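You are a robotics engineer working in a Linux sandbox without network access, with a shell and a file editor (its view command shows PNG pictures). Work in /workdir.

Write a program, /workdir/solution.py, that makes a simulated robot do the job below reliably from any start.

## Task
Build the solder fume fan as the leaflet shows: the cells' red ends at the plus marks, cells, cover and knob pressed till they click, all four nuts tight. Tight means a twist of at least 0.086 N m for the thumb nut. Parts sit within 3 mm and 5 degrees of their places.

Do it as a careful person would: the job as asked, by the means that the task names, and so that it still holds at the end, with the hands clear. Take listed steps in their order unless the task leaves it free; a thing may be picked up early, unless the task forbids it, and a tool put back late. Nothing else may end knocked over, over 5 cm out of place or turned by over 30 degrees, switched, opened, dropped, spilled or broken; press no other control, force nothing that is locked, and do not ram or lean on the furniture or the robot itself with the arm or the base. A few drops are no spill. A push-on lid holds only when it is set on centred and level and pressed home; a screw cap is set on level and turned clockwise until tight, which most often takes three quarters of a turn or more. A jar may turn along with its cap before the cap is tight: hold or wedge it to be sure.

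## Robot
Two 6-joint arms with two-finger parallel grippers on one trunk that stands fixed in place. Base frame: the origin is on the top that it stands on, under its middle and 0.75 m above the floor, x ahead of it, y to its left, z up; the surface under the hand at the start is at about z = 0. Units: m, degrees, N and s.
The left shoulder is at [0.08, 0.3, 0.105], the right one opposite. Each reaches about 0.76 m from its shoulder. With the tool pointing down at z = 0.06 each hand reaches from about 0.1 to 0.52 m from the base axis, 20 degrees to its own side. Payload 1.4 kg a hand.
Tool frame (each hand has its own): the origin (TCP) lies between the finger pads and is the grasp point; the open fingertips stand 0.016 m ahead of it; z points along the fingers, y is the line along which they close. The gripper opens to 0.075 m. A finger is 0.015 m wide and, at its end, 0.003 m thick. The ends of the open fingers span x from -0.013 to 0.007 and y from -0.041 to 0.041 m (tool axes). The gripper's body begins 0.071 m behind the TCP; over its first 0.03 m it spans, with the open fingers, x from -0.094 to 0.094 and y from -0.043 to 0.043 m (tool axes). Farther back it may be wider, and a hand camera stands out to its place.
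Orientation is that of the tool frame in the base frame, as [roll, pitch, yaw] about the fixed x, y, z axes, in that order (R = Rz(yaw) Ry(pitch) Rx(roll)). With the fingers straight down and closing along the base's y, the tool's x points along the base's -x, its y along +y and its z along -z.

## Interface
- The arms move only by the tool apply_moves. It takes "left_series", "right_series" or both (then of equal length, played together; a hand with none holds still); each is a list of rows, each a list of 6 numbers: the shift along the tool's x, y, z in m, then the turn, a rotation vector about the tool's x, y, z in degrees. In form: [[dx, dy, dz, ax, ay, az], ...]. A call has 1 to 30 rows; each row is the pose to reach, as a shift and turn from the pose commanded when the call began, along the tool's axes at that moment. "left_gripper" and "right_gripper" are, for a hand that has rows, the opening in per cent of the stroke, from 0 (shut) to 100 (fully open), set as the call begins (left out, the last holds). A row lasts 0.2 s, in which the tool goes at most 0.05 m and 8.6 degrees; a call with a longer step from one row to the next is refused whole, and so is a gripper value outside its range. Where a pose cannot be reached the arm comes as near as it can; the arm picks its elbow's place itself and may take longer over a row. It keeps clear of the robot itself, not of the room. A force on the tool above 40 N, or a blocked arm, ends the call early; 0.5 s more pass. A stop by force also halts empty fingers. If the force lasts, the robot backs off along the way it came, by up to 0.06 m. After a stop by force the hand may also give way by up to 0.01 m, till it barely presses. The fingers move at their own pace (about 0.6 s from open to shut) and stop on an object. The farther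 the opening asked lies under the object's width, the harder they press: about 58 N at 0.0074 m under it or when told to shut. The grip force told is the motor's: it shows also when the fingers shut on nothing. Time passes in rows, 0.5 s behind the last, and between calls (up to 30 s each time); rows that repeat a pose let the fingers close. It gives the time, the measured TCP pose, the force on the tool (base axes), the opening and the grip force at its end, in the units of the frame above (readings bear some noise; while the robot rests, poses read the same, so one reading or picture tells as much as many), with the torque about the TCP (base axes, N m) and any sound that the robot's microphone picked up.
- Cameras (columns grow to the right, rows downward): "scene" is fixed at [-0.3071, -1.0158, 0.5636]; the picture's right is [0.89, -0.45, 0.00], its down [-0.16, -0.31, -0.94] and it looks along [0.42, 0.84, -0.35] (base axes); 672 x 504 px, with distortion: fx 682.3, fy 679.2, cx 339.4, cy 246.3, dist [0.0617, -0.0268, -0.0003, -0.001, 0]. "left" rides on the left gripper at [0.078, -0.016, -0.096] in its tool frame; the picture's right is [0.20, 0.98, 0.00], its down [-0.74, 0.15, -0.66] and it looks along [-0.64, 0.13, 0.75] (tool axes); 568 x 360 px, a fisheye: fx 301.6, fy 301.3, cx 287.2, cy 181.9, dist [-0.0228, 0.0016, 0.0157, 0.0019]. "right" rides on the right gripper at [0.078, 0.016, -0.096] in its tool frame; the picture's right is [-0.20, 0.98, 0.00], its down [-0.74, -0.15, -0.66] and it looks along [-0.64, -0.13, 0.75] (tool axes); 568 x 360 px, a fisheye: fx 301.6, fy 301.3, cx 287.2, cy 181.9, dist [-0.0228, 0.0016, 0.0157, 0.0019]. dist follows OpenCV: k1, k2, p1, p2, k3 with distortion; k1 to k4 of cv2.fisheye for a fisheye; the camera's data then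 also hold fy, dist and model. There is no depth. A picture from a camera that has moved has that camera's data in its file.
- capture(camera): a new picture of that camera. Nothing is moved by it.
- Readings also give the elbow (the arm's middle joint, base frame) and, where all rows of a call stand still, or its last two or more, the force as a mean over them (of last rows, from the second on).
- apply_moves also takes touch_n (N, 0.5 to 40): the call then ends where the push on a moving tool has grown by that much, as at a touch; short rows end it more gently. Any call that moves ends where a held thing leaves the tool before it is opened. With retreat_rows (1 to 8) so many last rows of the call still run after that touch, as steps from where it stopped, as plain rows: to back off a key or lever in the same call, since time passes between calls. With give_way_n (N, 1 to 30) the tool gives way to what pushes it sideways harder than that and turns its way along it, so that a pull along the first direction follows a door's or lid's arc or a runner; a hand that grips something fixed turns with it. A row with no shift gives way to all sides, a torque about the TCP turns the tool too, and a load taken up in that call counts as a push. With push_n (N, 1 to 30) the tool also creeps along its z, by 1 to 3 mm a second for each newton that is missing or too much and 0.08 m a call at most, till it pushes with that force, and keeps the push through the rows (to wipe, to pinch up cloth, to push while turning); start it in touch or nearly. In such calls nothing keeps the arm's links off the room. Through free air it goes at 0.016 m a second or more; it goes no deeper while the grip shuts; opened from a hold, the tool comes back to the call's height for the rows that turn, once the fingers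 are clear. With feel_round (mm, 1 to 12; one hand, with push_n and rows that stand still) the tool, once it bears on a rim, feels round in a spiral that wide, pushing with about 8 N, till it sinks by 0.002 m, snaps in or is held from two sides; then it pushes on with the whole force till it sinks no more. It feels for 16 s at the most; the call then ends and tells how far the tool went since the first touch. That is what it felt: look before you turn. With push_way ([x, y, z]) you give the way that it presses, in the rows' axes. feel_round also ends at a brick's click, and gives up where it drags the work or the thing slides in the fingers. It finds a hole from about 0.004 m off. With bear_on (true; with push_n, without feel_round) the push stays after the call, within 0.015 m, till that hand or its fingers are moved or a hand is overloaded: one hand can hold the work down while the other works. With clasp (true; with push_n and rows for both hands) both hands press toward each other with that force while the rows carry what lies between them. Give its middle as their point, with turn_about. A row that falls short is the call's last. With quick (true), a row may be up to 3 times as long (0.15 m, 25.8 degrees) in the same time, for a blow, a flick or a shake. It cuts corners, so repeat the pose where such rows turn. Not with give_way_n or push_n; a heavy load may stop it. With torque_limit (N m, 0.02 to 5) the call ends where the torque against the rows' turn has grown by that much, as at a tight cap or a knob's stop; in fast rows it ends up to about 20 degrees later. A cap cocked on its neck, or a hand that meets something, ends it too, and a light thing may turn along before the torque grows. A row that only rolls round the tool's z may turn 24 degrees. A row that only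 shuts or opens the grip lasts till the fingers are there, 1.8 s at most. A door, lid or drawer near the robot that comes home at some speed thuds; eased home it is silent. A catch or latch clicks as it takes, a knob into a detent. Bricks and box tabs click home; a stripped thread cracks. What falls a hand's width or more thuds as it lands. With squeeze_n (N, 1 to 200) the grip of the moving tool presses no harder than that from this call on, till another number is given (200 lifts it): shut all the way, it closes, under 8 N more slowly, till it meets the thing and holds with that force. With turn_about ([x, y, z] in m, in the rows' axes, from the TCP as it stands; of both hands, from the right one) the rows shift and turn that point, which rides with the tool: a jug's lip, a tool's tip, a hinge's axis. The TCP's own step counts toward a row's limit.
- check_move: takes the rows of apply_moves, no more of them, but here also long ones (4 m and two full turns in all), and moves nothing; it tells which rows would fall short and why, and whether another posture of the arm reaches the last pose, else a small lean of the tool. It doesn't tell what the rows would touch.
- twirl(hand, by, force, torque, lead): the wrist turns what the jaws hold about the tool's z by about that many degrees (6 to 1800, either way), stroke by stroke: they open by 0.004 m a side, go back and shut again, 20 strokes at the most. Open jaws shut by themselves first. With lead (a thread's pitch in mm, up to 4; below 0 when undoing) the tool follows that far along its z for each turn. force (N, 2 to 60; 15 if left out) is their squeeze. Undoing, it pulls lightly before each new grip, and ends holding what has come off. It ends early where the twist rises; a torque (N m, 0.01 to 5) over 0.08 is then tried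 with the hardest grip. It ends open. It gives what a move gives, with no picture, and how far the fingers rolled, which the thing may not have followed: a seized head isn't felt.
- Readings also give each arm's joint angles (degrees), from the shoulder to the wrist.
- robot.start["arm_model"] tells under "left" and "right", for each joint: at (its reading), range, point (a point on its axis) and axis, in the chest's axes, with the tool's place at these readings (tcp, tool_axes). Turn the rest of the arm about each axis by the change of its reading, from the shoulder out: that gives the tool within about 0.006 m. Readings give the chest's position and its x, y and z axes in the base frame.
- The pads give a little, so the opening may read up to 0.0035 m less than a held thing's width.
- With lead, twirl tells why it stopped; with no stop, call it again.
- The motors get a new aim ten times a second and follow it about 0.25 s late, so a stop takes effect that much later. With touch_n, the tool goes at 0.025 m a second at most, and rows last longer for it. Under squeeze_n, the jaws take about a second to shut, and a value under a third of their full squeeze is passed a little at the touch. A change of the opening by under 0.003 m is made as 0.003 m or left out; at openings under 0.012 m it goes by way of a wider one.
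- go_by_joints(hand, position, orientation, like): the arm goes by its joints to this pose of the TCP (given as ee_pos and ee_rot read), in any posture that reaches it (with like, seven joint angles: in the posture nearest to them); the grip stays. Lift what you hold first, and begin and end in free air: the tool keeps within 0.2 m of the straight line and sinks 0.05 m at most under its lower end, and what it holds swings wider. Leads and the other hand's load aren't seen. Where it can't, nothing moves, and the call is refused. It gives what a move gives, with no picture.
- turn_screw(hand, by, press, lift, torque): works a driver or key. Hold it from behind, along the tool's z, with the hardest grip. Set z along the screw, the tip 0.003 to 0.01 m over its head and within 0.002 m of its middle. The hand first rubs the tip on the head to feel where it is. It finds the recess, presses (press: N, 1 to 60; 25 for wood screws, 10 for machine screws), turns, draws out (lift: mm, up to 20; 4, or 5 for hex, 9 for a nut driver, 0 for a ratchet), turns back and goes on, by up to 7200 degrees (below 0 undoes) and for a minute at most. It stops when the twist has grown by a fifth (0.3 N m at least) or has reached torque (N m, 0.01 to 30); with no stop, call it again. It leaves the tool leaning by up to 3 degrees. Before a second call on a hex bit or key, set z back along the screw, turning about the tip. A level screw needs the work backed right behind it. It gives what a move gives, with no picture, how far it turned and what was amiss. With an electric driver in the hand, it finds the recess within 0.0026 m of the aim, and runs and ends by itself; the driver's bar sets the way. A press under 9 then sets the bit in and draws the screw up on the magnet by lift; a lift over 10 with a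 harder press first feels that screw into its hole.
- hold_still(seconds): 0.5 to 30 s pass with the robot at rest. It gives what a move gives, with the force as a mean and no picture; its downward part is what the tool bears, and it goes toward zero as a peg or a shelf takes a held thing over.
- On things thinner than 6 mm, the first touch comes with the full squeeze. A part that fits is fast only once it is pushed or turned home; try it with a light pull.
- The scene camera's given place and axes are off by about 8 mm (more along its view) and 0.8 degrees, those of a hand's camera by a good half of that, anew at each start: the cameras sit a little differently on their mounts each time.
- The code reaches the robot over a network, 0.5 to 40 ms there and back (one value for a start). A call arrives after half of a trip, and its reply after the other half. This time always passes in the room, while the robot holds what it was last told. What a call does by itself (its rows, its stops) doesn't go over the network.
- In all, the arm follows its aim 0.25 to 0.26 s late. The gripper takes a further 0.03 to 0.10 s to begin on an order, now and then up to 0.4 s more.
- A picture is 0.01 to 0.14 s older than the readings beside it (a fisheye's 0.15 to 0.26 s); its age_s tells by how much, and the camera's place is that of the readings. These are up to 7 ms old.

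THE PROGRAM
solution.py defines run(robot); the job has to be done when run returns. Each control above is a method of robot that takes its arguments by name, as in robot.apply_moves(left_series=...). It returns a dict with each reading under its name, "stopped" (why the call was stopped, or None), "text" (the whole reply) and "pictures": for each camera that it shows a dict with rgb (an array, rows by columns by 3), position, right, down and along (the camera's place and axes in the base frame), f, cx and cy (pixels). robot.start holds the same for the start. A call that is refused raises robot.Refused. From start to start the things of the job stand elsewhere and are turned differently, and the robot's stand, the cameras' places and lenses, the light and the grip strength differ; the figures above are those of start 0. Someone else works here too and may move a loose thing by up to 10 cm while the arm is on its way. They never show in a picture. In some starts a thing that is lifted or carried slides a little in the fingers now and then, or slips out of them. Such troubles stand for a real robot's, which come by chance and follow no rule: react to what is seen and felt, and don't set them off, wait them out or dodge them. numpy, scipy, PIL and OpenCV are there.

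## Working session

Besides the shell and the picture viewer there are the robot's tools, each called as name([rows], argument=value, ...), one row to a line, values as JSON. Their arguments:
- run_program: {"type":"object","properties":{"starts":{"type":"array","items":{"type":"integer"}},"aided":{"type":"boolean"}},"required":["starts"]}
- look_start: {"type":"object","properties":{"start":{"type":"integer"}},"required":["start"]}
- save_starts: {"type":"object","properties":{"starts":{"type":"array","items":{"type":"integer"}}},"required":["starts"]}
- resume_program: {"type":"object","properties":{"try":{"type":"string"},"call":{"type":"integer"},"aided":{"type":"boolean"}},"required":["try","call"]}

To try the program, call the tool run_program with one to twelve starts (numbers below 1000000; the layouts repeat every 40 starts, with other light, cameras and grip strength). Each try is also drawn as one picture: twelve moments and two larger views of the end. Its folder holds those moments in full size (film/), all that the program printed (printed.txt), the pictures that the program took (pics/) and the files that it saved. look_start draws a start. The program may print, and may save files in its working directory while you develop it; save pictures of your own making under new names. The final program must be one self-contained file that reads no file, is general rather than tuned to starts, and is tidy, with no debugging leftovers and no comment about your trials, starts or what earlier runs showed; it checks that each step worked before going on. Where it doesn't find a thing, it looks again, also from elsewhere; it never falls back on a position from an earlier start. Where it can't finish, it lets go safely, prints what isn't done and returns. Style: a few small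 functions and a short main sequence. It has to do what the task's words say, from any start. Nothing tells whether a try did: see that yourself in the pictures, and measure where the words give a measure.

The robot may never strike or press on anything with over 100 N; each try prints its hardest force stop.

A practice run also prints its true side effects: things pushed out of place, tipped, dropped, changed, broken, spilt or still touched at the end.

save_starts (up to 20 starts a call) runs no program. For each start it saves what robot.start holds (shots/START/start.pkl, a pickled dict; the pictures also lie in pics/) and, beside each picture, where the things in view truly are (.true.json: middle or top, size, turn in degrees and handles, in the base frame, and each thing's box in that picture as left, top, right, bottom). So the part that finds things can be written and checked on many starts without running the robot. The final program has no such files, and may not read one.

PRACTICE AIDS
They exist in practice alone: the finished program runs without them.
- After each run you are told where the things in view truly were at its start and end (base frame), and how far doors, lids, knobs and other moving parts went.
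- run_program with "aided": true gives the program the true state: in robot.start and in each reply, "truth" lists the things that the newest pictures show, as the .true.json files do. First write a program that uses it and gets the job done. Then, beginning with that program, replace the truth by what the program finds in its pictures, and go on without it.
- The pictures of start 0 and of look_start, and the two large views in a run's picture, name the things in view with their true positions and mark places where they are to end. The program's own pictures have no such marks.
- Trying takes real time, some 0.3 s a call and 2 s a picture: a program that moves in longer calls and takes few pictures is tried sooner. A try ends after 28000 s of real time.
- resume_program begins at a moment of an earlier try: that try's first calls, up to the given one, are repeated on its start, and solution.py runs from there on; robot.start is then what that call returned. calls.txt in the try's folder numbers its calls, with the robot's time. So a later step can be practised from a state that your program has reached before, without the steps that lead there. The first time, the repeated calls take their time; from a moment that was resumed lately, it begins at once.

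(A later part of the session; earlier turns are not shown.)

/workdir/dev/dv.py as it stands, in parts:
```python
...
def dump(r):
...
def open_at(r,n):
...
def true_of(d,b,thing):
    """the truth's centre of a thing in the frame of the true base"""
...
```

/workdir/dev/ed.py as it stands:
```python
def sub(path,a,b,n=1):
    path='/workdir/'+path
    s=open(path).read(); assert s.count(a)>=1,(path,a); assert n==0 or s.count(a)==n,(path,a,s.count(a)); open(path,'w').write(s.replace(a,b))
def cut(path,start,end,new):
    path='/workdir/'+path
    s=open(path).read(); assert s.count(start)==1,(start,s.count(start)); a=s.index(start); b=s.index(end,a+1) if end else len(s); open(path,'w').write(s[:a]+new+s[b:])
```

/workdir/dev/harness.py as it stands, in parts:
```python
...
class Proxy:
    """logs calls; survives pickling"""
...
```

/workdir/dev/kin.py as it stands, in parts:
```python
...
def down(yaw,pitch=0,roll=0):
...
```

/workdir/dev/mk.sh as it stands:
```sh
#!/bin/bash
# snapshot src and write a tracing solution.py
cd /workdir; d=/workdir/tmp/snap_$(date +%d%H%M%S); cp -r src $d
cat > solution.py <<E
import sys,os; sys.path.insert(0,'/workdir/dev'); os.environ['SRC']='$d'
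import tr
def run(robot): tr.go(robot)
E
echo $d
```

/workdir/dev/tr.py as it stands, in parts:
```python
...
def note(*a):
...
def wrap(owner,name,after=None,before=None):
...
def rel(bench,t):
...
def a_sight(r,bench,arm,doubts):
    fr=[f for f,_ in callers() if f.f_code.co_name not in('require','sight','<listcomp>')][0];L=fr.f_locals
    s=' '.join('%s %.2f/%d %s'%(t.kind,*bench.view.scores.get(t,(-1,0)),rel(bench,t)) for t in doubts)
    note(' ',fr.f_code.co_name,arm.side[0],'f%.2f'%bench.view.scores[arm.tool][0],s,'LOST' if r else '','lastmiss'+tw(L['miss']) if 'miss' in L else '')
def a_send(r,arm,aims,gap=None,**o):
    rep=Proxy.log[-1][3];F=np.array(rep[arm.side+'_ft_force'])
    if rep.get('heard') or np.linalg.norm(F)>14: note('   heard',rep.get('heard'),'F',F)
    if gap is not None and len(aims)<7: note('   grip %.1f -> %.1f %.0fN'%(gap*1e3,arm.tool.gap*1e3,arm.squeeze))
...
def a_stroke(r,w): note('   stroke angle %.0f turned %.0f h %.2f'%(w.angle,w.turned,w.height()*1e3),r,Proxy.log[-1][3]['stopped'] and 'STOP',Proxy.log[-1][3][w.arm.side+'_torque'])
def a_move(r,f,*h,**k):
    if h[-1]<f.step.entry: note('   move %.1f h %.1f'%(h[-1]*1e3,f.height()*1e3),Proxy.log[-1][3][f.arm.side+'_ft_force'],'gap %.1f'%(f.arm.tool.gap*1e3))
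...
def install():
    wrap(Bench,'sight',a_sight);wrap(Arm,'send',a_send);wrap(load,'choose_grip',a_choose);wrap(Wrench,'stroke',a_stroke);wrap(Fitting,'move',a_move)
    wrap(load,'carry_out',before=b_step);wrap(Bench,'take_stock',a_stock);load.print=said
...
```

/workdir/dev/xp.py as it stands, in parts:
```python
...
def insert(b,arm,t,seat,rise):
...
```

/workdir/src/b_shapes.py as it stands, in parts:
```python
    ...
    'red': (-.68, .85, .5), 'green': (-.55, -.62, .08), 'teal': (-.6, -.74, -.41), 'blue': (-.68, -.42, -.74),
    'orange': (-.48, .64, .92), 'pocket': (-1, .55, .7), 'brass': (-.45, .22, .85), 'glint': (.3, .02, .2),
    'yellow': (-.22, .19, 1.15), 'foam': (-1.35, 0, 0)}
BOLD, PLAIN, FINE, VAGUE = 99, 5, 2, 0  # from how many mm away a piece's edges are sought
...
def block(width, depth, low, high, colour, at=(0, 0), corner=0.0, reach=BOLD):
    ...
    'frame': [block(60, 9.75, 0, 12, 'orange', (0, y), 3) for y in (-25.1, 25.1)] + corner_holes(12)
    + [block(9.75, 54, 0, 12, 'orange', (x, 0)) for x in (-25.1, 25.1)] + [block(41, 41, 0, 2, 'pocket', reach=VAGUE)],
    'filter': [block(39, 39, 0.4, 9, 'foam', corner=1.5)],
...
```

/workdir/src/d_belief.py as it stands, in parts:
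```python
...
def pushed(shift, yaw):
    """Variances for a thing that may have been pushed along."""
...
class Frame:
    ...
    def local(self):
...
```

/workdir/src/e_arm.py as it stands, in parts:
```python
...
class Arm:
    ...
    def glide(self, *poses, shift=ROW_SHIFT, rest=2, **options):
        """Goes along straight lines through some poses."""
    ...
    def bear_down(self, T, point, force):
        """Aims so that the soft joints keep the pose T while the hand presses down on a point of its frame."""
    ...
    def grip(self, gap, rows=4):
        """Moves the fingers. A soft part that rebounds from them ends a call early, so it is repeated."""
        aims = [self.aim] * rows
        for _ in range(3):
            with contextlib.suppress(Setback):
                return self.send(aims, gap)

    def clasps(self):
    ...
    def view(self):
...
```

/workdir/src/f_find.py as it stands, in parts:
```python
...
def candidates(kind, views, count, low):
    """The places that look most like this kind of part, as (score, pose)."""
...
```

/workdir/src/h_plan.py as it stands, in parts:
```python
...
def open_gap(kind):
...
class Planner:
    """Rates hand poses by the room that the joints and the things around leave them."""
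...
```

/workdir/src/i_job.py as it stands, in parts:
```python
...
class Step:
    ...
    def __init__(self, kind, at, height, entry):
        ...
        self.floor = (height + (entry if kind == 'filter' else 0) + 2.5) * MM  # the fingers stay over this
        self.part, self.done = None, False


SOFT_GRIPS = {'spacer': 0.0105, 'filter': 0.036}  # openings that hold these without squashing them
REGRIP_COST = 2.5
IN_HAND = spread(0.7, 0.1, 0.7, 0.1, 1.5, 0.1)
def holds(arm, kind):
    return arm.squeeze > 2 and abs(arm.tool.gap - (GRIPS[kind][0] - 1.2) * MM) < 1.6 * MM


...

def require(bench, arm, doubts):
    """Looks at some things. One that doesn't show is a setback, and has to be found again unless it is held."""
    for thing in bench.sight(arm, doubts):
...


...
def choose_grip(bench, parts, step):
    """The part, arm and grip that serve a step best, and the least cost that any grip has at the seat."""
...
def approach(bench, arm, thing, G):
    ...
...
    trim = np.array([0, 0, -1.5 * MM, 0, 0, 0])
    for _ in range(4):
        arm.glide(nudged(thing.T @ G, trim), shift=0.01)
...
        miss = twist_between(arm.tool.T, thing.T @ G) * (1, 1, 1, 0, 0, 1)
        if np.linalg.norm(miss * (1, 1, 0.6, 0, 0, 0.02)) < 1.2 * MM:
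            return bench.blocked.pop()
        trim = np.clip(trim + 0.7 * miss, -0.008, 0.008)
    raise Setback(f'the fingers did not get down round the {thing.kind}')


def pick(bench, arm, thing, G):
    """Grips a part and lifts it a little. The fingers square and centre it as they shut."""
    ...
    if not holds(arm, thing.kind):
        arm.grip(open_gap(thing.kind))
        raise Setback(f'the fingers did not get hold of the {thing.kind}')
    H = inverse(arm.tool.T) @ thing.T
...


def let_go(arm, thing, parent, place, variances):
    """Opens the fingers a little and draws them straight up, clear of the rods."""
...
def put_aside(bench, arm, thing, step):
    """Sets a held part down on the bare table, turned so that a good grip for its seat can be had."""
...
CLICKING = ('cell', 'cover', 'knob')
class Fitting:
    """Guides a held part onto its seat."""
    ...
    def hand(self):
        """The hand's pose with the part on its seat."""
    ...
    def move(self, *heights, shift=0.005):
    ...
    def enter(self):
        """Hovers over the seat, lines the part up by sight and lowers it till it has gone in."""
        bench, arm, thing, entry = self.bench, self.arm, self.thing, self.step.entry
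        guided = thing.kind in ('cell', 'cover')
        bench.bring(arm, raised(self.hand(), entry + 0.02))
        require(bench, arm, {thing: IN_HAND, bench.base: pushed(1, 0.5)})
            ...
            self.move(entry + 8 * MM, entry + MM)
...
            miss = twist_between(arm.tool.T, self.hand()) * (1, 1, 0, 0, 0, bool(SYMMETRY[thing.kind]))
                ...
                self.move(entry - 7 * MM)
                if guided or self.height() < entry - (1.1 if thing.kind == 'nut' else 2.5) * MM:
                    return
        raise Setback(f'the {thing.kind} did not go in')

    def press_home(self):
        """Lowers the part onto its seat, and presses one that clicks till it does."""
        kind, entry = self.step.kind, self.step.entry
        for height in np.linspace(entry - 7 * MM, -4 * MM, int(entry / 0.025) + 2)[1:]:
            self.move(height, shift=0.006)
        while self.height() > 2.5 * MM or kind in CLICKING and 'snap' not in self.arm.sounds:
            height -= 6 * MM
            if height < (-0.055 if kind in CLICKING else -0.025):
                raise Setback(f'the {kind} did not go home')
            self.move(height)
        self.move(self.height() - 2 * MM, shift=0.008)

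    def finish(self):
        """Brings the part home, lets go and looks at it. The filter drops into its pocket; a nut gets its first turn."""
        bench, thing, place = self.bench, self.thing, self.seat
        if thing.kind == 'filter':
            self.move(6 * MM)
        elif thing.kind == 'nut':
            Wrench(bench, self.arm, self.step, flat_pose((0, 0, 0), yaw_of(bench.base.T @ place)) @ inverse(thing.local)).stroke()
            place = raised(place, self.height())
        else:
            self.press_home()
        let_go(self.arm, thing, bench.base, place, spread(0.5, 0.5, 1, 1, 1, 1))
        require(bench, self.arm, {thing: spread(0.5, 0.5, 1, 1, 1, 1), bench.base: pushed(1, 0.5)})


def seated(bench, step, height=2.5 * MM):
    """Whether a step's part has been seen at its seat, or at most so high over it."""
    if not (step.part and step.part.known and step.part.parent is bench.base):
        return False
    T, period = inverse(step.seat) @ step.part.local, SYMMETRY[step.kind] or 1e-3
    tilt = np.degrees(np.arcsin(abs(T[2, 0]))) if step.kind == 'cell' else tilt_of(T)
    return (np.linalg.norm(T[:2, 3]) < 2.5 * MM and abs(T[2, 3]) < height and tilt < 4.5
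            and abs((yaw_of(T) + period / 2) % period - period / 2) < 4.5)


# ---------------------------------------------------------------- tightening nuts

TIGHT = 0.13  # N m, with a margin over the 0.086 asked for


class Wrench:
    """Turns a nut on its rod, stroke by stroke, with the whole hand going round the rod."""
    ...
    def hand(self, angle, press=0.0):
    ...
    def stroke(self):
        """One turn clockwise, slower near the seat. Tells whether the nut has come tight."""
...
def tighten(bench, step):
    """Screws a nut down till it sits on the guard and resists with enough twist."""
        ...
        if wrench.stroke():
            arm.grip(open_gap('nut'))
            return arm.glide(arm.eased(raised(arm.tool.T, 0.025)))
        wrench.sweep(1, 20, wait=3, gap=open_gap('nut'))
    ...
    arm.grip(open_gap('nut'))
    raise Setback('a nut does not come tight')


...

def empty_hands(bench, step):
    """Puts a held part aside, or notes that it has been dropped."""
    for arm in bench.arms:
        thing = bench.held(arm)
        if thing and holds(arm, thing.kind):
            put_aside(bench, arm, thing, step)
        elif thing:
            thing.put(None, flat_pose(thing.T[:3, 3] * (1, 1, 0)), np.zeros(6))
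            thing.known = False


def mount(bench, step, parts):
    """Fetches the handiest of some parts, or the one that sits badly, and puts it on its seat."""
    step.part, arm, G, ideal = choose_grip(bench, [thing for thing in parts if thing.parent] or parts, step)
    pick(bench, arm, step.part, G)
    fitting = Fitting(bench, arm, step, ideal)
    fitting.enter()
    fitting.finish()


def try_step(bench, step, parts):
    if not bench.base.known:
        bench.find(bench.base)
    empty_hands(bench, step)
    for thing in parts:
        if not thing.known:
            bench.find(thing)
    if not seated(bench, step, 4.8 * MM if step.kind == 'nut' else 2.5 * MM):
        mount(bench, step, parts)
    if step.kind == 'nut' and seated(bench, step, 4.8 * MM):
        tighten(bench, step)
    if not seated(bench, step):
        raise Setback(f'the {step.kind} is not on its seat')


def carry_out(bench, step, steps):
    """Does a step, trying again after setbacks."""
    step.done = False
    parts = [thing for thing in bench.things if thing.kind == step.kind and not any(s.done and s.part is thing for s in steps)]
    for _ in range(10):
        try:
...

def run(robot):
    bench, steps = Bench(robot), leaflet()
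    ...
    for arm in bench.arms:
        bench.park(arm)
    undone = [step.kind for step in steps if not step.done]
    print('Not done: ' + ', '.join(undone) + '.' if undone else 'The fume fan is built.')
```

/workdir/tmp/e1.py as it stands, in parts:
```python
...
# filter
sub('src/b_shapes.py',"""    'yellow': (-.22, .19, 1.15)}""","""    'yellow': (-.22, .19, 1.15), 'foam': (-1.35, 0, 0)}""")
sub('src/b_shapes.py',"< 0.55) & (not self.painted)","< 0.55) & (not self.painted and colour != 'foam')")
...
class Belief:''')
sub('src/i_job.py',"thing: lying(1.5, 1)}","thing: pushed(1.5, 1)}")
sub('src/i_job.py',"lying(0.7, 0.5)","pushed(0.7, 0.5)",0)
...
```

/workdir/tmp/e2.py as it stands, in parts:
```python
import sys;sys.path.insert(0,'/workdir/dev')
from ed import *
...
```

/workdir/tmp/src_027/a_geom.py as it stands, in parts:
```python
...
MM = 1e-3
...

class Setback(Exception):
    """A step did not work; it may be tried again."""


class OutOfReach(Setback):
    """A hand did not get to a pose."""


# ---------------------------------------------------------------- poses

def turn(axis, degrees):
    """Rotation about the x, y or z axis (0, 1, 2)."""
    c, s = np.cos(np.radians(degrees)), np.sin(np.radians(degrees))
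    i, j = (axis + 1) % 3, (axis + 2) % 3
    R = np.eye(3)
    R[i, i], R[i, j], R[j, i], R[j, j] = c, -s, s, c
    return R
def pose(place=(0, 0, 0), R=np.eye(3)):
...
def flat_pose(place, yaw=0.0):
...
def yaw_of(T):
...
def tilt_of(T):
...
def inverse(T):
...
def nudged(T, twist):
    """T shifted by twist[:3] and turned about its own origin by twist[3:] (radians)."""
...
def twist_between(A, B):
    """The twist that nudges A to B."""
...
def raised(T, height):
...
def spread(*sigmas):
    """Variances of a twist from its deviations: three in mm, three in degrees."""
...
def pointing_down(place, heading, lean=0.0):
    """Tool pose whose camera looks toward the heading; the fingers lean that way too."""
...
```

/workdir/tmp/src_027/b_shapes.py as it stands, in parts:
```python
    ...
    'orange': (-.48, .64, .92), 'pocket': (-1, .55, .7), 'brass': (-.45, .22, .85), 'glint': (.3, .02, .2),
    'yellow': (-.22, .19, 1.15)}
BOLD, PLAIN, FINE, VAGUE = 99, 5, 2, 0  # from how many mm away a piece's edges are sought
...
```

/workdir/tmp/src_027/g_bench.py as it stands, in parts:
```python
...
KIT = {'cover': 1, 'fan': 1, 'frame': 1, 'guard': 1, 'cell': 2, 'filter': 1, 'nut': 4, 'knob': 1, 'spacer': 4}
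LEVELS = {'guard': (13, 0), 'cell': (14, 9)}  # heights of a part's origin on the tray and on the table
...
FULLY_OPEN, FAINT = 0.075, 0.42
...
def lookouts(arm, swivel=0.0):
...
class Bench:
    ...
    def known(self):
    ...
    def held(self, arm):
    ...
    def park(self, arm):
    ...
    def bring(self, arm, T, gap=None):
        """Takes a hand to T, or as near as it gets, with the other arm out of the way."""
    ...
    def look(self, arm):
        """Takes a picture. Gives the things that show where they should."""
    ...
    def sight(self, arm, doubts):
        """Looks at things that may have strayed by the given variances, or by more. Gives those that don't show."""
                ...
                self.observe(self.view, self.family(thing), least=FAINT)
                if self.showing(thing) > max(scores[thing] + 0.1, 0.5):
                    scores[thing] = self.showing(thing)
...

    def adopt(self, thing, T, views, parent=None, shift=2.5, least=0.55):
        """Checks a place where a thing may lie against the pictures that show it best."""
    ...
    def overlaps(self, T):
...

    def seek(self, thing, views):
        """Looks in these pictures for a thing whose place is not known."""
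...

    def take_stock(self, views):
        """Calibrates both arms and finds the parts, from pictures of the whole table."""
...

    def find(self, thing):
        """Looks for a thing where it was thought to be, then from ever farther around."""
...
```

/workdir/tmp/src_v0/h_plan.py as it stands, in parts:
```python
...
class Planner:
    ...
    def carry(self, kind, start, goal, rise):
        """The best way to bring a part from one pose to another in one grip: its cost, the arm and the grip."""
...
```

```bash
cd /workdir && cat > tmp/e3.py <<'E'
import sys;sys.path.insert(0,'/workdir/dev')
from ed import *
J='src/i_job.py'
sub(J,"        self.part, self.done = None, False\n","        self.part, self.clicked, self.done = None, False, False\n")
sub(J,"{'spacer': 0.0105, 'filter': 0.036}","{'spacer': 0.0092, 'filter': 0.036}")
sub(J,"    return arm.squeeze > 2 and abs(arm.tool.gap - (GRIPS[kind][0] - 1.2) * MM) < 1.6 * MM\n","    return arm.clasps() and -3.6 < arm.tool.gap / MM - GRIPS[kind][0] < 0.4\n")
cut(J,"    trim = np.array([0, 0, -1.5 * MM","def pick(",'''    trim = np.array([0, 0, -1.5 * MM, 0, 0, 0])
    for tolerance in np.linspace(1.3, 2.3, 5) * MM:
        arm.glide(nudged(thing.T @ G, trim), shift=0.01)
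        require(bench, arm, {thing: pushed(0.7, 0.5)})
        miss = twist_between(arm.tool.T, thing.T @ G) * (1, 1, 1, 0, 0, bool(SYMMETRY[thing.kind]))
        if np.linalg.norm(miss * (1, 1, 0.6, 0, 0, 0.02)) < tolerance:
            return bench.blocked.pop()
        trim = np.clip(trim + 0.6 * miss, -0.008, 0.008)
    raise Setback(f'the fingers did not get down round the {thing.kind}')


''')
sub(J,"        arm.grip(open_gap(thing.kind))\n        raise Setback(f'the fingers did not get hold","        raise Setback(f'the fingers did not get hold")
cut(J,"    def press_home(self):","# ---------------------------------------------------------------- tightening",'''    def press_home(self):
        """Lowers the part onto its seat, and presses one that clicks till it does."""
        kind, entry = self.step.kind, self.step.entry
        for height in np.linspace(entry - 7 * MM, -4 * MM, int(entry / 0.025) + 2)[1:]:
            self.move(height, shift=0.006)
        forces = [7, 12, 17, 22, 27, 32] if kind in CLICKING else [5, 9, 13]
        while self.height() > 2.5 * MM and not self.clicked() or kind in CLICKING and not self.clicked():
            if not forces:
                raise Setback(f'the {kind} did not go home')
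            self.arm.bear_down(nudged(self.hand(), self.trim), self.thing.local[:3, 3], forces.pop(0))
        self.move(self.height() - 2 * MM, shift=0.008)

    def clicked(self):
        return 'snap' in self.arm.sounds

    def lower(self):
        """The filter drops into its pocket, a nut gets its first turn, and all else is taken right down."""
        if self.thing.kind == 'filter':
            self.move(6 * MM)
        elif self.thing.kind == 'nut':
            G = flat_pose((0, 0, 0), yaw_of(self.bench.base.T @ self.seat)) @ inverse(self.thing.local)
            Wrench(self.bench, self.arm, self.step, G).stroke()
        else:
            self.press_home()

    def finish(self):
        """Brings the part home, lets go and looks at it. Only a part that cannot be fast yet is ever lifted off again."""
        bench, thing, doubt = self.bench, self.thing, spread(0.5, 0.5, 1, 1, 1, 1)
        try:
            self.lower()
        except Setback:
            if self.arm.clasps() and not self.clicked() and thing.kind != 'nut':
                raise
        self.step.clicked = self.clicked()
        let_go(self.arm, thing, bench.base, raised(self.seat, self.height() * (thing.kind == 'nut')), doubt)
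        require(bench, self.arm, {bench.base: pushed(1, 0.5)} | ({} if self.step.clicked else {thing: doubt}))


def seated(bench, step, height=2.5 * MM):
    """Whether a step's part has clicked, or has been seen at its seat or at most so high over it."""
    if step.kind in CLICKING:
        return step.clicked
    if not (step.part and step.part.known and step.part.parent is bench.base):
        return False
    T, period = inverse(step.seat) @ step.part.local, SYMMETRY[step.kind] or 1e-3
    return (np.linalg.norm(T[:2, 3]) < 2.5 * MM and abs(T[2, 3]) < height and tilt_of(T) < 4.5
            and abs((yaw_of(T) + period / 2) % period - period / 2) < 4.5)


''')
sub(J,"while self.height() > 2.5 * MM and not self.clicked() or kind in CLICKING and not self.clicked():","while not self.clicked() and (kind in CLICKING or self.height() > 2.5 * MM):")
sub(J,"    arm.grip(open_gap('nut'))\n    raise Setback('a nut does not come tight')","    raise Setback('a nut does not come tight')")
cut(J,"def empty_hands(","def run(robot)",'''def empty_hands(bench, step):
    """Lets go of what has not been lifted, puts a held part aside, or notes that it has been dropped."""
    for arm in bench.arms:
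        if arm.clasps() and not bench.held(arm):
            arm.grip(arm.tool.gap + 8 * MM)
    if not bench.base.known:
        bench.find(bench.base)
    for arm in bench.arms:
        thing = bench.held(arm)
        if thing and arm.clasps():
            put_aside(bench, arm, thing, step)
        elif thing:
            thing.put(None, flat_pose(thing.T[:3, 3] * (1, 1, 0)), np.zeros(6))
            thing.known = False


def mount(bench, step, parts):
    """Fetches the handiest of some parts, or the one that sits badly, and puts it on its seat."""
    step.part, arm, G, ideal = choose_grip(bench, [thing for thing in parts if thing.parent] or parts, step)
    pick(bench, arm, step.part, G)
    fitting = Fitting(bench, arm, step, ideal)
    fitting.enter()
    fitting.finish()


def try_step(bench, step, parts):
    empty_hands(bench, step)
    for thing in sorted(parts, key=lambda thing: thing is not step.part):
        if not thing.known and (thing is step.part or not any(other.known for other in parts)):
            with contextlib.suppress(Lost):
                bench.find(thing)
    parts = [thing for thing in parts if thing.known]
    if not parts:
        raise Lost(f'no {step.kind} was found')
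    if not seated(bench, step, 4.8 * MM if step.kind == 'nut' else 2.5 * MM):
        mount(bench, step, parts)
    if step.kind == 'nut' and seated(bench, step, 4.8 * MM):
        tighten(bench, step)
    if not seated(bench, step):
        raise Setback(f'the {step.kind} is not on its seat')


def carry_out(bench, step, steps):
    """Does a step, trying again after setbacks."""
    step.done, patience = False, 12
    parts = [thing for thing in bench.things if thing.kind == step.kind and not any(s.done and s.part is thing for s in steps)]
    while patience > 0:
        try:
            try_step(bench, step, parts)
            step.done = True
            return
        except Setback as setback:
            print(f'Setback: {setback}.')
            patience -= setback.cost
    empty_hands(bench, step)
    raise Setback(f'the {step.kind} could not be fitted')


''')
sub(J,"        bench.park(arm)\n    undone","        with contextlib.suppress(Setback):\n            bench.park(arm)\n    undone")
A='src/a_geom.py'
cut(A,"class Setback","# ---------------------------------------------------------------- poses",'''class Setback(Exception):
    """A step did not work; it may be tried again."""
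    cost = 1


class OutOfReach(Setback):
    """A hand did not get to a pose."""
    cost = 0.5


class Lost(Setback):
    """A search of the whole table did not find a thing."""
    cost = 4


''')
G='src/g_bench.py'
cut(G,"    def seek(self","    def take_stock",'''    def leads(self, thing, views):
        """The free places in these pictures that look most like a thing."""
        found = [c for level in LEVELS.get(thing.kind, (0,)) for c in candidates(thing.kind, views, KIT.get(thing.kind, 1) + 3, level)]
        found.sort(key=lambda c: -c[0])
        if thing is self.base:
            return [T @ flat_pose((0, 0, 0), yaw) for _, T in found for yaw in (0, 180)]
        return [T for score, T in found if score > 0.25 and not self.overlaps(T)]

    def seek(self, thing, views):
        """Looks in these pictures for a thing whose place is not known."""
        if thing is self.trunk:
            guesses = sorted(itertools.product(np.arange(-2, 3) * 0.012, repeat=2), key=np.linalg.norm)
            return any(self.adopt(thing, pose((*guess, 0)), views, shift=6, least=0.7) for guess in guesses)
        return any(self.adopt(thing, T, views) for T in self.leads(thing, views))

''')
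sub(G,"    def adopt(self, thing, T, views, parent=None, shift=2.5, least=0.55):","    def adopt(self, thing, T, views, parent=None, shift=2.5, least=0.55):")
cut(G,"    def find(self",None,'''    def inspect(self, thing, place, heading):
        """Looks steeply down on a place, toward that heading if an arm can. Tells whether the thing is there."""
        planner = Planner(self, thing)
        stations = [(arm, pointing_down((*place[:2], 0.115), heading + swivel, lean), abs(swivel) / 120 + lean / 15)
                    for arm in self.arms for swivel in range(-180, 180, 30) for lean in (0, 15, 30)]
        arm, T, _ = min(stations, key=lambda s: planner.cost(s[0], s[1], FULLY_OPEN, 0) + s[2])
        self.look_from(arm, T)
        if thing.parent is self.base and self.adopt(thing, thing.local, [self.view], self.base, 1.5, 0.5):
            return True
        return any(np.linalg.norm(T[:2, 3] - place[:2]) < 0.06 and self.adopt(thing, T, [self.view], None, 3 + 3 * (thing is self.base), 0.6)
                   for T in self.leads(thing, [self.view]))

    def look_from(self, arm, T):
        self.bring(arm, T, None if self.held(arm) else FULLY_OPEN)
        self.look(arm)

    def find(self, thing):
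        """Looks for a thing where it was thought to be, then from ever farther around, and closely at all that looks like it."""
        thing.known, self.searches = False, self.searches + 1
        last, checked = thing.T[:3, 3], []
        stations = [(arm, T) for arm in self.arms for T in lookouts(arm, 12 * np.sin(self.searches))]
        stations.sort(key=lambda s: np.linalg.norm(s[1][:2, 3] - 0.08 * s[1][:2, 0] - last[:2]) + 0.1 * s[0].parked)
        with contextlib.suppress(OutOfReach):
            if last.any() and self.inspect(thing, last, 70 * self.searches):
                return
        for arm, T in stations:
            with contextlib.suppress(OutOfReach):
                self.look_from(arm, T)
                eye = self.view.T[:3, 3]
                for place in [T[:3, 3] for T in self.leads(thing, [self.view])][:2]:
                    if all(np.linalg.norm(place - other) > 0.025 for other in checked):
                        checked.append(place)
                        if self.inspect(thing, place, np.degrees(np.arctan2(*(place - eye)[1::-1]))):
                            return
        raise Lost(f'the {thing.kind} was not found')


''')
sub(G,"    def adopt(self, thing, T, views, parent=None, shift=2.5, least=0.55):","    def adopt(self, thing, T, views, parent=None, shift=2.5, least=0.55):")
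E
python tmp/e3.py && tail -5 src/g_bench.py && cd dev && python t_dry.py 0 5 15 37
```

```text
                        if self.inspect(thing, place, np.degrees(np.arctan2(*(place - eye)[1::-1]))):
                            return
        raise Lost(f'the {thing.kind} was not found')


 0 t966 n395 p157 cpu35 room5 spL0 0/5 [249] [244] [234] [214] 
 5 t970 n394 p156 cpu24 room4 spR0 3/5 spR-1 3/1 frL2 1/1 [239] [234] [234] [239] 
15 t960 n391 p156 cpu24 room-8 spR0 0/5 spR-2 18/1 faL2 0/1 [244] [239] [244] [244] 
37 t960 n400 p161 cpu28 room-2 spR0 1/5 frL2 1/1 [239] [239] [234] nuL-1 19/0 [235] Setback: the cell needs another grip.@mount,__init__
```

```bash
cd /workdir && cat > tmp/e4.py <<'E'
import sys;sys.path.insert(0,'/workdir/dev')
from ed import *
G='src/g_bench.py'
cut(G,"        if thing.parent is self.base and self.adopt","    def look_from",'''        if np.allclose(thing.T[:3, 3], place) and self.adopt(thing, thing.local, [self.view], thing.parent, 1.5):
            return True
        return any(np.linalg.norm(T[:2, 3] - place[:2]) < 0.06 and self.adopt(thing, T, [self.view], None, 3 + 3 * (thing is self.base), 0.6)
                   for T in self.leads(thing, [self.view]))

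''')
sub(G,"if np.allclose(thing.T[:3, 3], place) and","if np.linalg.norm(thing.T[:3, 3] - place) < 0.01 and")
E
python tmp/e4.py; cat > dev/t_fil.py <<'E'
from dv import *
import load
def seq(r,kind):
    """sequential re-run of the in-hand looks, carrying over the in-hand estimate"""
    D=dump(r);ns=[n for n in sorted(D) if D[n]['kinds'][0]==kind and D[n]['where'] in('pick','enter')];carry=None;out=[]
    for n in ns[:13]:
        b,arm,db,d=open_at(r,n);t=list(db)[0]
        if d['where']=='pick': carry=None
        if carry is not None: b.belief.x[t.block]=carry
        b.sight(arm,db);carry=b.belief.x[t.block].copy();e=true_of(d,b,t)
        out.append('%s%.2f(%.1f,%.1f,%.0f)%s'%(d['where'][0],b.view.scores[t][0],carry[0]*1e3,carry[2]*1e3,carry[4]*57,e[0].round(1) if e and d['where']=='enter' else ''))
    print(r,' '.join(out))
runs=[os.path.basename(p)[:-4] for p in sorted(glob.glob('/workdir/tmp/dump/027*.pkl'))]
for r in runs:
    if any(d['kinds'][0]=='filter' for d in dump(r).values()):
        for col in ('pocket','black'):
            SOLIDS['frame'][-1].colour=col;seq(r,'filter')
E
cd dev && python t_fil.py
```

```text
027_start0 p0.96(-0.4,-0.2,1) e0.80(-0.4,-0.2,1)[0.1 0.8 0.1] e0.61(-0.1,-0.2,0)[-0.3  0.7 -0.8] e0.60(0.2,-0.6,0)[ 0.1 -0.1 -0.2] e0.55(0.5,-0.7,-0)[-0.4 -0.3 -0.4] e0.67(2.8,-2.6,-3)[ 0.6 -3.1  1.6] e0.63(3.1,-2.9,-4)[ 1.5 -3.   1.9] e0.68(5.9,-4.2,-14)[ 1.9 -7.2  3.7] e0.63(7.5,-5.7,-16)[ 1.4 -8.4  4.7] e0.60(7.9,-6.2,-16)[ 2.2 -9.   5.1] e0.71(9.8,-9.1,-12)[  2.2 -10.7   8. ] e0.69(10.5,-9.6,-12)[  3.  -11.7   8.1] p0.91(-0.7,0.2,1)
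027_start0 p0.96(-0.4,-0.2,1) e0.80(-0.4,-0.2,1)[0.1 0.8 0.1] e0.61(-0.2,-0.2,1)[-0.3  0.8 -0.8] e0.63(0.2,-0.6,0)[ 0.1 -0.1 -0.1] e0.56(0.2,-0.6,0)[-0.4 -0.  -0.4] e0.48(0.3,-0.7,0)[-0.4 -0.3 -0.2] e0.49(0.4,-0.8,0)[ 0.5  0.1 -0.2] e0.47(0.4,-0.9,0)[ 0.5 -0.6  0.4] e0.45(0.4,-0.9,0)[-0.3  0.2 -0. ] e0.48(0.4,-0.9,1)[0.4 0.2 0.1] e0.54(0.4,-0.9,0)[-0.1  0.   0.2] e0.50(0.5,-0.9,0)[ 0.7 -0.3 -0.1] p0.91(-0.7,0.2,1)
027_start24 p0.93(-0.0,-0.2,1) e0.77(1.0,1.8,2)[-0.5  0.2  0.1] e0.90(1.4,1.9,-0)[-0.3  0.3 -0.4] e0.92(1.7,1.7,-1)[-1.1  0.1  0.8] e0.69(2.6,1.6,-4)[-2.6  0.5  0.4] e0.62(2.9,1.3,-4)[-2.3  1.   0.5] e0.64(3.0,1.2,-5)[-3.   0.7  0.4] e0.61(2.9,1.1,-4)[-1.7  0.1  0.7] e0.65(3.0,1.0,-4)[-2.2  0.2  0.7] e0.67(3.0,0.5,-6)[-2.3  0.2  0.7] e0.68(2.8,0.3,-6)[-2.7  1.   1.3] e0.72(2.6,0.2,-6)[-2.6  0.7  1.2] p0.89(-0.1,0.0,1)
027_start24 p0.93(-0.0,-0.2,1) e0.71(1.0,1.8,2)[-0.5  0.2  0.1] e0.90(1.4,1.9,0)[-0.3  0.3 -0.3] e0.92(1.7,1.7,-1)[-1.1  0.1  0.8] e0.78(2.5,1.8,-5)[-2.4  0.4  0.3] e0.71(2.6,1.7,-5)[-2.   0.8  0.1] e0.76(2.6,1.8,-5)[-2.6  0.5 -0. ] e0.69(2.5,1.7,-5)[-1.3 -0.2  0.2] e0.72(2.5,1.7,-5)[-1.7 -0.1  0.1] e0.72(2.5,1.2,-6)[-1.8 -0.1  0.1] e0.73(2.3,1.1,-7)[-2.1  0.7  0.6] e0.78(2.1,0.9,-6)[-2.   0.3  0.5] p0.89(-0.1,0.0,1)
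027_start37 p0.87(-0.5,0.1,1) e0.61(-0.4,0.2,1)[ 0.5 -0.6 -0.6] e0.67(0.3,0.5,-4)[-0.6 -0.2 -0.9] e0.67(0.6,0.0,-5)[-2.  -0.6 -0.8] e0.71(0.6,0.2,-4)[-1.4 -0.3 -0.6] e0.72(2.2,-1.0,-11)[-3.9  0.3  0.8] e0.57(2.4,-0.7,-10)[-4.1 -0.4  0.7] e0.74(5.8,-3.0,-23)[-8.1 -0.5  2.6] e0.77(5.0,-2.4,-23)[-7.2  0.1  2. ] e0.80(3.7,-1.3,-17)[-5.7 -0.4  0.9] e0.79(4.2,-1.6,-18)[-6.5 -0.   1.3] e0.76(4.3,-1.9,-18)[-6.6  0.1  1.4] p0.91(-0.3,0.0,1)
027_start37 p0.87(-0.5,0.1,1) e0.62(-0.5,0.2,1)[ 0.6 -0.6 -0.5] e0.63(-0.3,-0.0,1)[ 0.3 -0.2 -0.3] e0.83(1.2,-0.6,-6)[-2.7 -0.6 -0.3] e0.77(4.5,-2.0,-17)[-6.6 -0.3  1.3] e0.75(2.5,-1.3,-12)[-4.3  0.4  1.1] e0.54(2.8,-1.1,-11)[-4.6 -0.3  1. ] e0.79(6.1,-3.4,-22)[-8.3 -0.5  3. ] e0.74(5.4,-2.9,-21)[-7.4  0.1  2.5] e0.79(3.9,-1.6,-16)[-5.8 -0.4  1.2] e0.77(4.4,-2.0,-17)[-6.7 -0.   1.7] e0.77(4.6,-2.3,-17)[-6.8  0.1  1.7] p0.91(-0.3,0.0,1)
```

```bash
cd /workdir/dev && cat > t_fil2.py <<'E'
from dv import *
import load,collections
def seq(r,scale):
    D=dump(r);ns=[n for n in sorted(D) if D[n]['where'] in('pick','enter')];carry=None;out=[];k=0
    for n in ns:
        b,arm,db,d=open_at(r,n);t=list(db)[0]
        if d['where']=='pick': carry=None;k=0
        if carry is not None: b.belief.x[t.block]=carry
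        if k>=2:
            if scale: db[t]=IN_HAND*scale
            else: del db[t]
        if k>8: continue
        b.sight(arm,db);carry=b.belief.x[t.block].copy();e=true_of(d,b,t)
        if e and k: out.append((t.kind,k,np.linalg.norm(e[0][:2]),e[0][2],b.view.scores[t][0],r,n))
        k+=1
    return out
def one(a): SOLIDS['frame'][-1].colour='black';return seq(*a)
runs=[os.path.basename(p)[:-4] for p in sorted(glob.glob('/workdir/tmp/dump/027*.pkl'))]
import multiprocessing as mp
cv2.setNumThreads(1)
for scale in (.25,0):
    with mp.Pool(2) as p: R=[x for o in p.map(one,[(r,scale) for r in runs]) for x in o]
    print('scale',scale)
    for kind in KIT:
        s=''
        for lo,hi in ((1,1),(2,3),(4,9)):
            a=np.array([x[2:5] for x in R if x[0]==kind and lo<=x[1]<=hi])
            if len(a): s+=' | n%d xy %.1f/%.1f z %.1f/%.1f sc %.2f/%.2f'%(len(a),np.median(a[:,0]),a[:,0].max(),np.median(a[:,1]),abs(a[:,1]).max(),np.median(a[:,2]),a[:,2].min())
        if s: print(kind,s)
E
time python t_fil2.py
```

```text
scale 0.25
cover  | n10 xy 0.6/1.4 z -0.5/0.8 sc 0.85/0.64 | n12 xy 0.6/1.0 z -0.6/1.0 sc 0.88/0.75 | n1 xy 1.1/1.1 z -0.7/0.7 sc 0.94/0.94
fan  | n3 xy 0.8/0.8 z 0.0/0.6 sc 0.77/0.72 | n6 xy 0.4/0.6 z -0.2/0.6 sc 0.73/0.68 | n5 xy 0.4/0.6 z -0.3/0.7 sc 0.72/0.68
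frame  | n3 xy 0.4/0.5 z 0.2/0.3 sc 0.77/0.69 | n5 xy 0.2/1.0 z 0.3/0.3 sc 0.80/0.73 | n1 xy 0.8/0.8 z 0.2/0.2 sc 0.81/0.81
cell  | n16 xy 1.4/1.9 z -1.0/1.9 sc 0.75/0.61 | n21 xy 1.3/2.3 z -1.2/2.2 sc 0.76/0.60 | n2 xy 0.4/0.5 z -0.6/1.5 sc 0.65/0.61
filter  | n29 xy 0.6/1.9 z -0.0/1.0 sc 0.71/0.60 | n58 xy 0.5/5.3 z -0.1/1.5 sc 0.64/0.50 | n145 xy 1.9/10.4 z 0.4/4.2 sc 0.67/0.00
spacer  | n26 xy 0.7/3.2 z 0.3/3.9 sc 0.74/0.51 | n46 xy 0.6/3.3 z -0.2/5.0 sc 0.76/0.00 | n18 xy 0.7/2.9 z 0.2/3.0 sc 0.65/0.00
scale 0
cover  | n10 xy 0.6/1.4 z -0.5/0.8 sc 0.85/0.64 | n12 xy 0.6/1.0 z -0.6/1.0 sc 0.87/0.75 | n1 xy 1.1/1.1 z -0.7/0.7 sc 0.94/0.94
fan  | n3 xy 0.8/0.8 z 0.0/0.6 sc 0.77/0.72 | n6 xy 0.4/0.6 z -0.2/0.6 sc 0.73/0.68 | n5 xy 0.4/0.6 z -0.3/0.7 sc 0.72/0.67
frame  | n3 xy 0.4/0.5 z 0.2/0.3 sc 0.77/0.69 | n5 xy 0.2/1.0 z 0.3/0.3 sc 0.80/0.73 | n1 xy 0.8/0.8 z 0.2/0.2 sc 0.81/0.81
cell  | n16 xy 1.4/1.9 z -1.0/1.9 sc 0.75/0.61 | n21 xy 1.3/2.3 z -1.2/2.2 sc 0.75/0.53 | n2 xy 0.3/0.4 z -0.3/0.9 sc 0.59/0.58
filter  | n29 xy 0.6/1.9 z -0.0/1.0 sc 0.71/0.60 | n58 xy 0.4/2.0 z -0.2/0.9 sc 0.61/0.48 | n145 xy 0.5/2.2 z -0.0/1.3 sc 0.58/0.42
spacer  | n26 xy 0.7/3.2 z 0.3/3.9 sc 0.74/0.51 | n46 xy 0.6/3.3 z -0.1/4.9 sc 0.75/0.00 | n18 xy 0.7/2.9 z 0.2/3.9 sc 0.60/0.00
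real	1m47.113s
user	3m12.680s
sys	0m1.215s
```

```bash
cd /workdir && cat > tmp/e5.py <<'E'
import sys;sys.path.insert(0,'/workdir/dev')
from ed import *
J='src/i_job.py'
sub('src/b_shapes.py',"block(41, 41, 0, 2, 'pocket', reach=VAGUE)","block(41, 41, 0, 2, 'black', reach=VAGUE)")
sub('src/b_shapes.py',"'pocket': (-1, .55, .7), ","'foam': (-1.35, 0, 0), ")
sub('src/b_shapes.py',"'yellow': (-.22, .19, 1.15), 'foam': (-1.35, 0, 0)}","'yellow': (-.22, .19, 1.15)}")
sub(J,"""        guided = thing.kind in ('cell', 'cover')
""","""        guided, doubts = thing.kind in ('cell', 'cover'), {bench.base: pushed(0.5, 0.3)}
""")
sub(J,"require(bench, arm, {thing: IN_HAND / 4, bench.base: pushed(0.5, 0.3)})","require(bench, arm, doubts)")
sub(J,"""else 2.5) * MM:
                    return
""","""else 2.5) * MM:
                    return
                if thing.kind != 'filter':  # the touch may have shifted it; the filter shows too badly here to tell
                    doubts[thing] = IN_HAND / 4
""")
sub('src/g_bench.py',"max(scores[thing] + 0.1, 0.5)","max(scores[thing] + 0.12, 0.5)")
sub('dev/tr.py',"def a_move(r,f,*h,**k):","def a_bear(r,arm,T,point,force): note('   bear %d z %.1f tilt %.1f'%(force,(arm.tool.T-T)[2,3]*1e3,np.degrees(np.linalg.norm(twist_between(T,arm.tool.T)[3:5]))),Proxy.log[-1][3][arm.side+'_ft_force'],Proxy.log[-1][3][arm.side+'_torque'])\ndef a_move(r,f,*h,**k):")
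sub('dev/tr.py',"wrap(Fitting,'move',a_move)","wrap(Fitting,'move',a_move);wrap(Arm,'bear_down',a_bear);wrap(Bench,'inspect',lambda r,b,t,p,h:note('  inspect',(p*1e3).round(),r))")
sub('dev/tr.py',"*bench.view.scores.get(t,(-1,0)),rel(bench,t)) for t in doubts)","*bench.view.scores.get(t,(-1,0)),rel(bench,t)) for t in dict.fromkeys([x for x in [bench.held(arm)] if x]+list(doubts)))")
sub('dev/tr.py',"    if rep.get('heard') or","    if rep.get('heard') or rep['stopped'] or")
E
python tmp/e5.py; cat > dev/build.sh <<'E'
#!/bin/bash
# concatenates src into the self-contained solution.py
cd /workdir; cat src/*.py > ${1:-solution.py}; python -m pyflakes ${1:-solution.py} 2>/dev/null; python -c "import ast;ast.parse(open('${1:-solution.py}').read())"; wc -l ${1:-solution.py}
E
chmod +x dev/build.sh; dev/build.sh tmp/built.py; cd dev; python t_stock.py | cut -c1-200; cat > ../tmp/q5.py <<'E'
import sys;sys.path.insert(0,'/workdir/dev')
from dv import *
for r in ('027_start0','027_start24','027_start37'):
    for n,d in dump(r).items():
        if d['kinds'][0]=='frame' and d['where']!='enter':
            b,arm,db,d=open_at(r,n);t=list(db)[0];b.sight(arm,db);e=true_of(d,b,t);print(n,d['where'],'%.2f'%b.view.scores[t][0],e and e[0],end=' | ')
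    print()
E
python ../tmp/q5.py
```

```text
1557 tmp/built.py
007_start0 33s shift [ 3.23 -3.74] rot 0.1 err med 0.7 max 1.3(nut) yaw 0.5(cover) z 0.2(filter) fing 0.93 ['?trunk[ 0. -0.]']
010_start1 36s shift [1.35 0.47] rot -0.6 err med 0.7 max 1.3(spacer) yaw 0.4(frame) z 0.2(base) fing 0.93 ['?trunk[ 0. -0.]']
010_start10 35s shift [-10.56   1.63] rot -0.5 err med 0.6 max 1.6(cell) yaw 0.5(filter) z 0.3(base) fing 0.88 ['?trunk[-0.01 -0.  ]']
010_start2 35s shift [-9.04 -4.8 ] rot -0.1 err med 0.7 max 1.5(cell) yaw 0.4(base) z 0.3(cell) fing 0.93 ['?trunk[-0.01 -0.01]']
010_start5 32s shift [0.47 3.61] rot -0.6 err med 0.7 max 1.4(spacer) yaw 0.5(base) z 0.5(cell) fing 0.92 ['?trunk[-0.  0.]']
010_start6 33s shift [-3.37 -1.14] rot -0.3 err med 0.9 max 1.4(spacer) yaw 0.6(fan) z 0.3(base) fing 0.94 ['?trunk[-0. -0.]']
010_start7 34s shift [20.48 -0.37] rot 0.2 err med 0.7 max 1.1(filter) yaw 0.4(base) z 0.2(base) fing 0.89 ['?trunk[0.02 0.  ]']
010_start8 35s shift [10.4  -0.56] rot 0.1 err med 0.5 max 1.1(cell) yaw 0.4(base) z 0.2(base) fing 0.92 ['?trunk[ 0.01 -0.  ]']
010_start9 36s shift [-5.8   0.89] rot -0.2 err med 0.5 max 1.2(filter) yaw 0.3(cover) z 0.2(base) fing 0.94 ['?trunk[-0.01 -0.  ]']
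317 approach 0.98 [ 0.55  3.08 -0.28] | 319 approach 0.99 [ 0.56  2.37 -0.3 ] | 321 approach 0.99 [ 0.47  2.74 -0.26] | 324 pick 0.91 [0.4  3.26 0.39] | 339 finish 0.85 [0.11 0.12 0.23] | 
331 approach 0.98 [ 1.05 -0.67  0.12] | 333 approach 0.97 [ 0.99 -0.6   0.17] | 335 approach 0.97 [ 1.11 -0.6   0.17] | 338 pick 0.87 [ 1.33 -0.06 -0.25] | 349 finish 0.90 [-0.32 -0.16  0.21] | 
325 approach 0.95 [-1.28  0.68 -0.07] | 327 approach 0.92 [-1.51  0.71 -0.06] | 329 approach 0.83 [-1.    0.03 -0.08] | 331 approach 0.85 [-0.91  0.02 -0.12] | 333 approach 0.84 [-0.76  0.07 -0.16] | 336 pick 0.79 [ 0.08  0.73 -0.38] | 349 finish 0.80 [-0.42 -0.16  0.13] | 
```

```bash
cd /workdir && dev/mk.sh
```

```text
/workdir/tmp/snap_26145647
```

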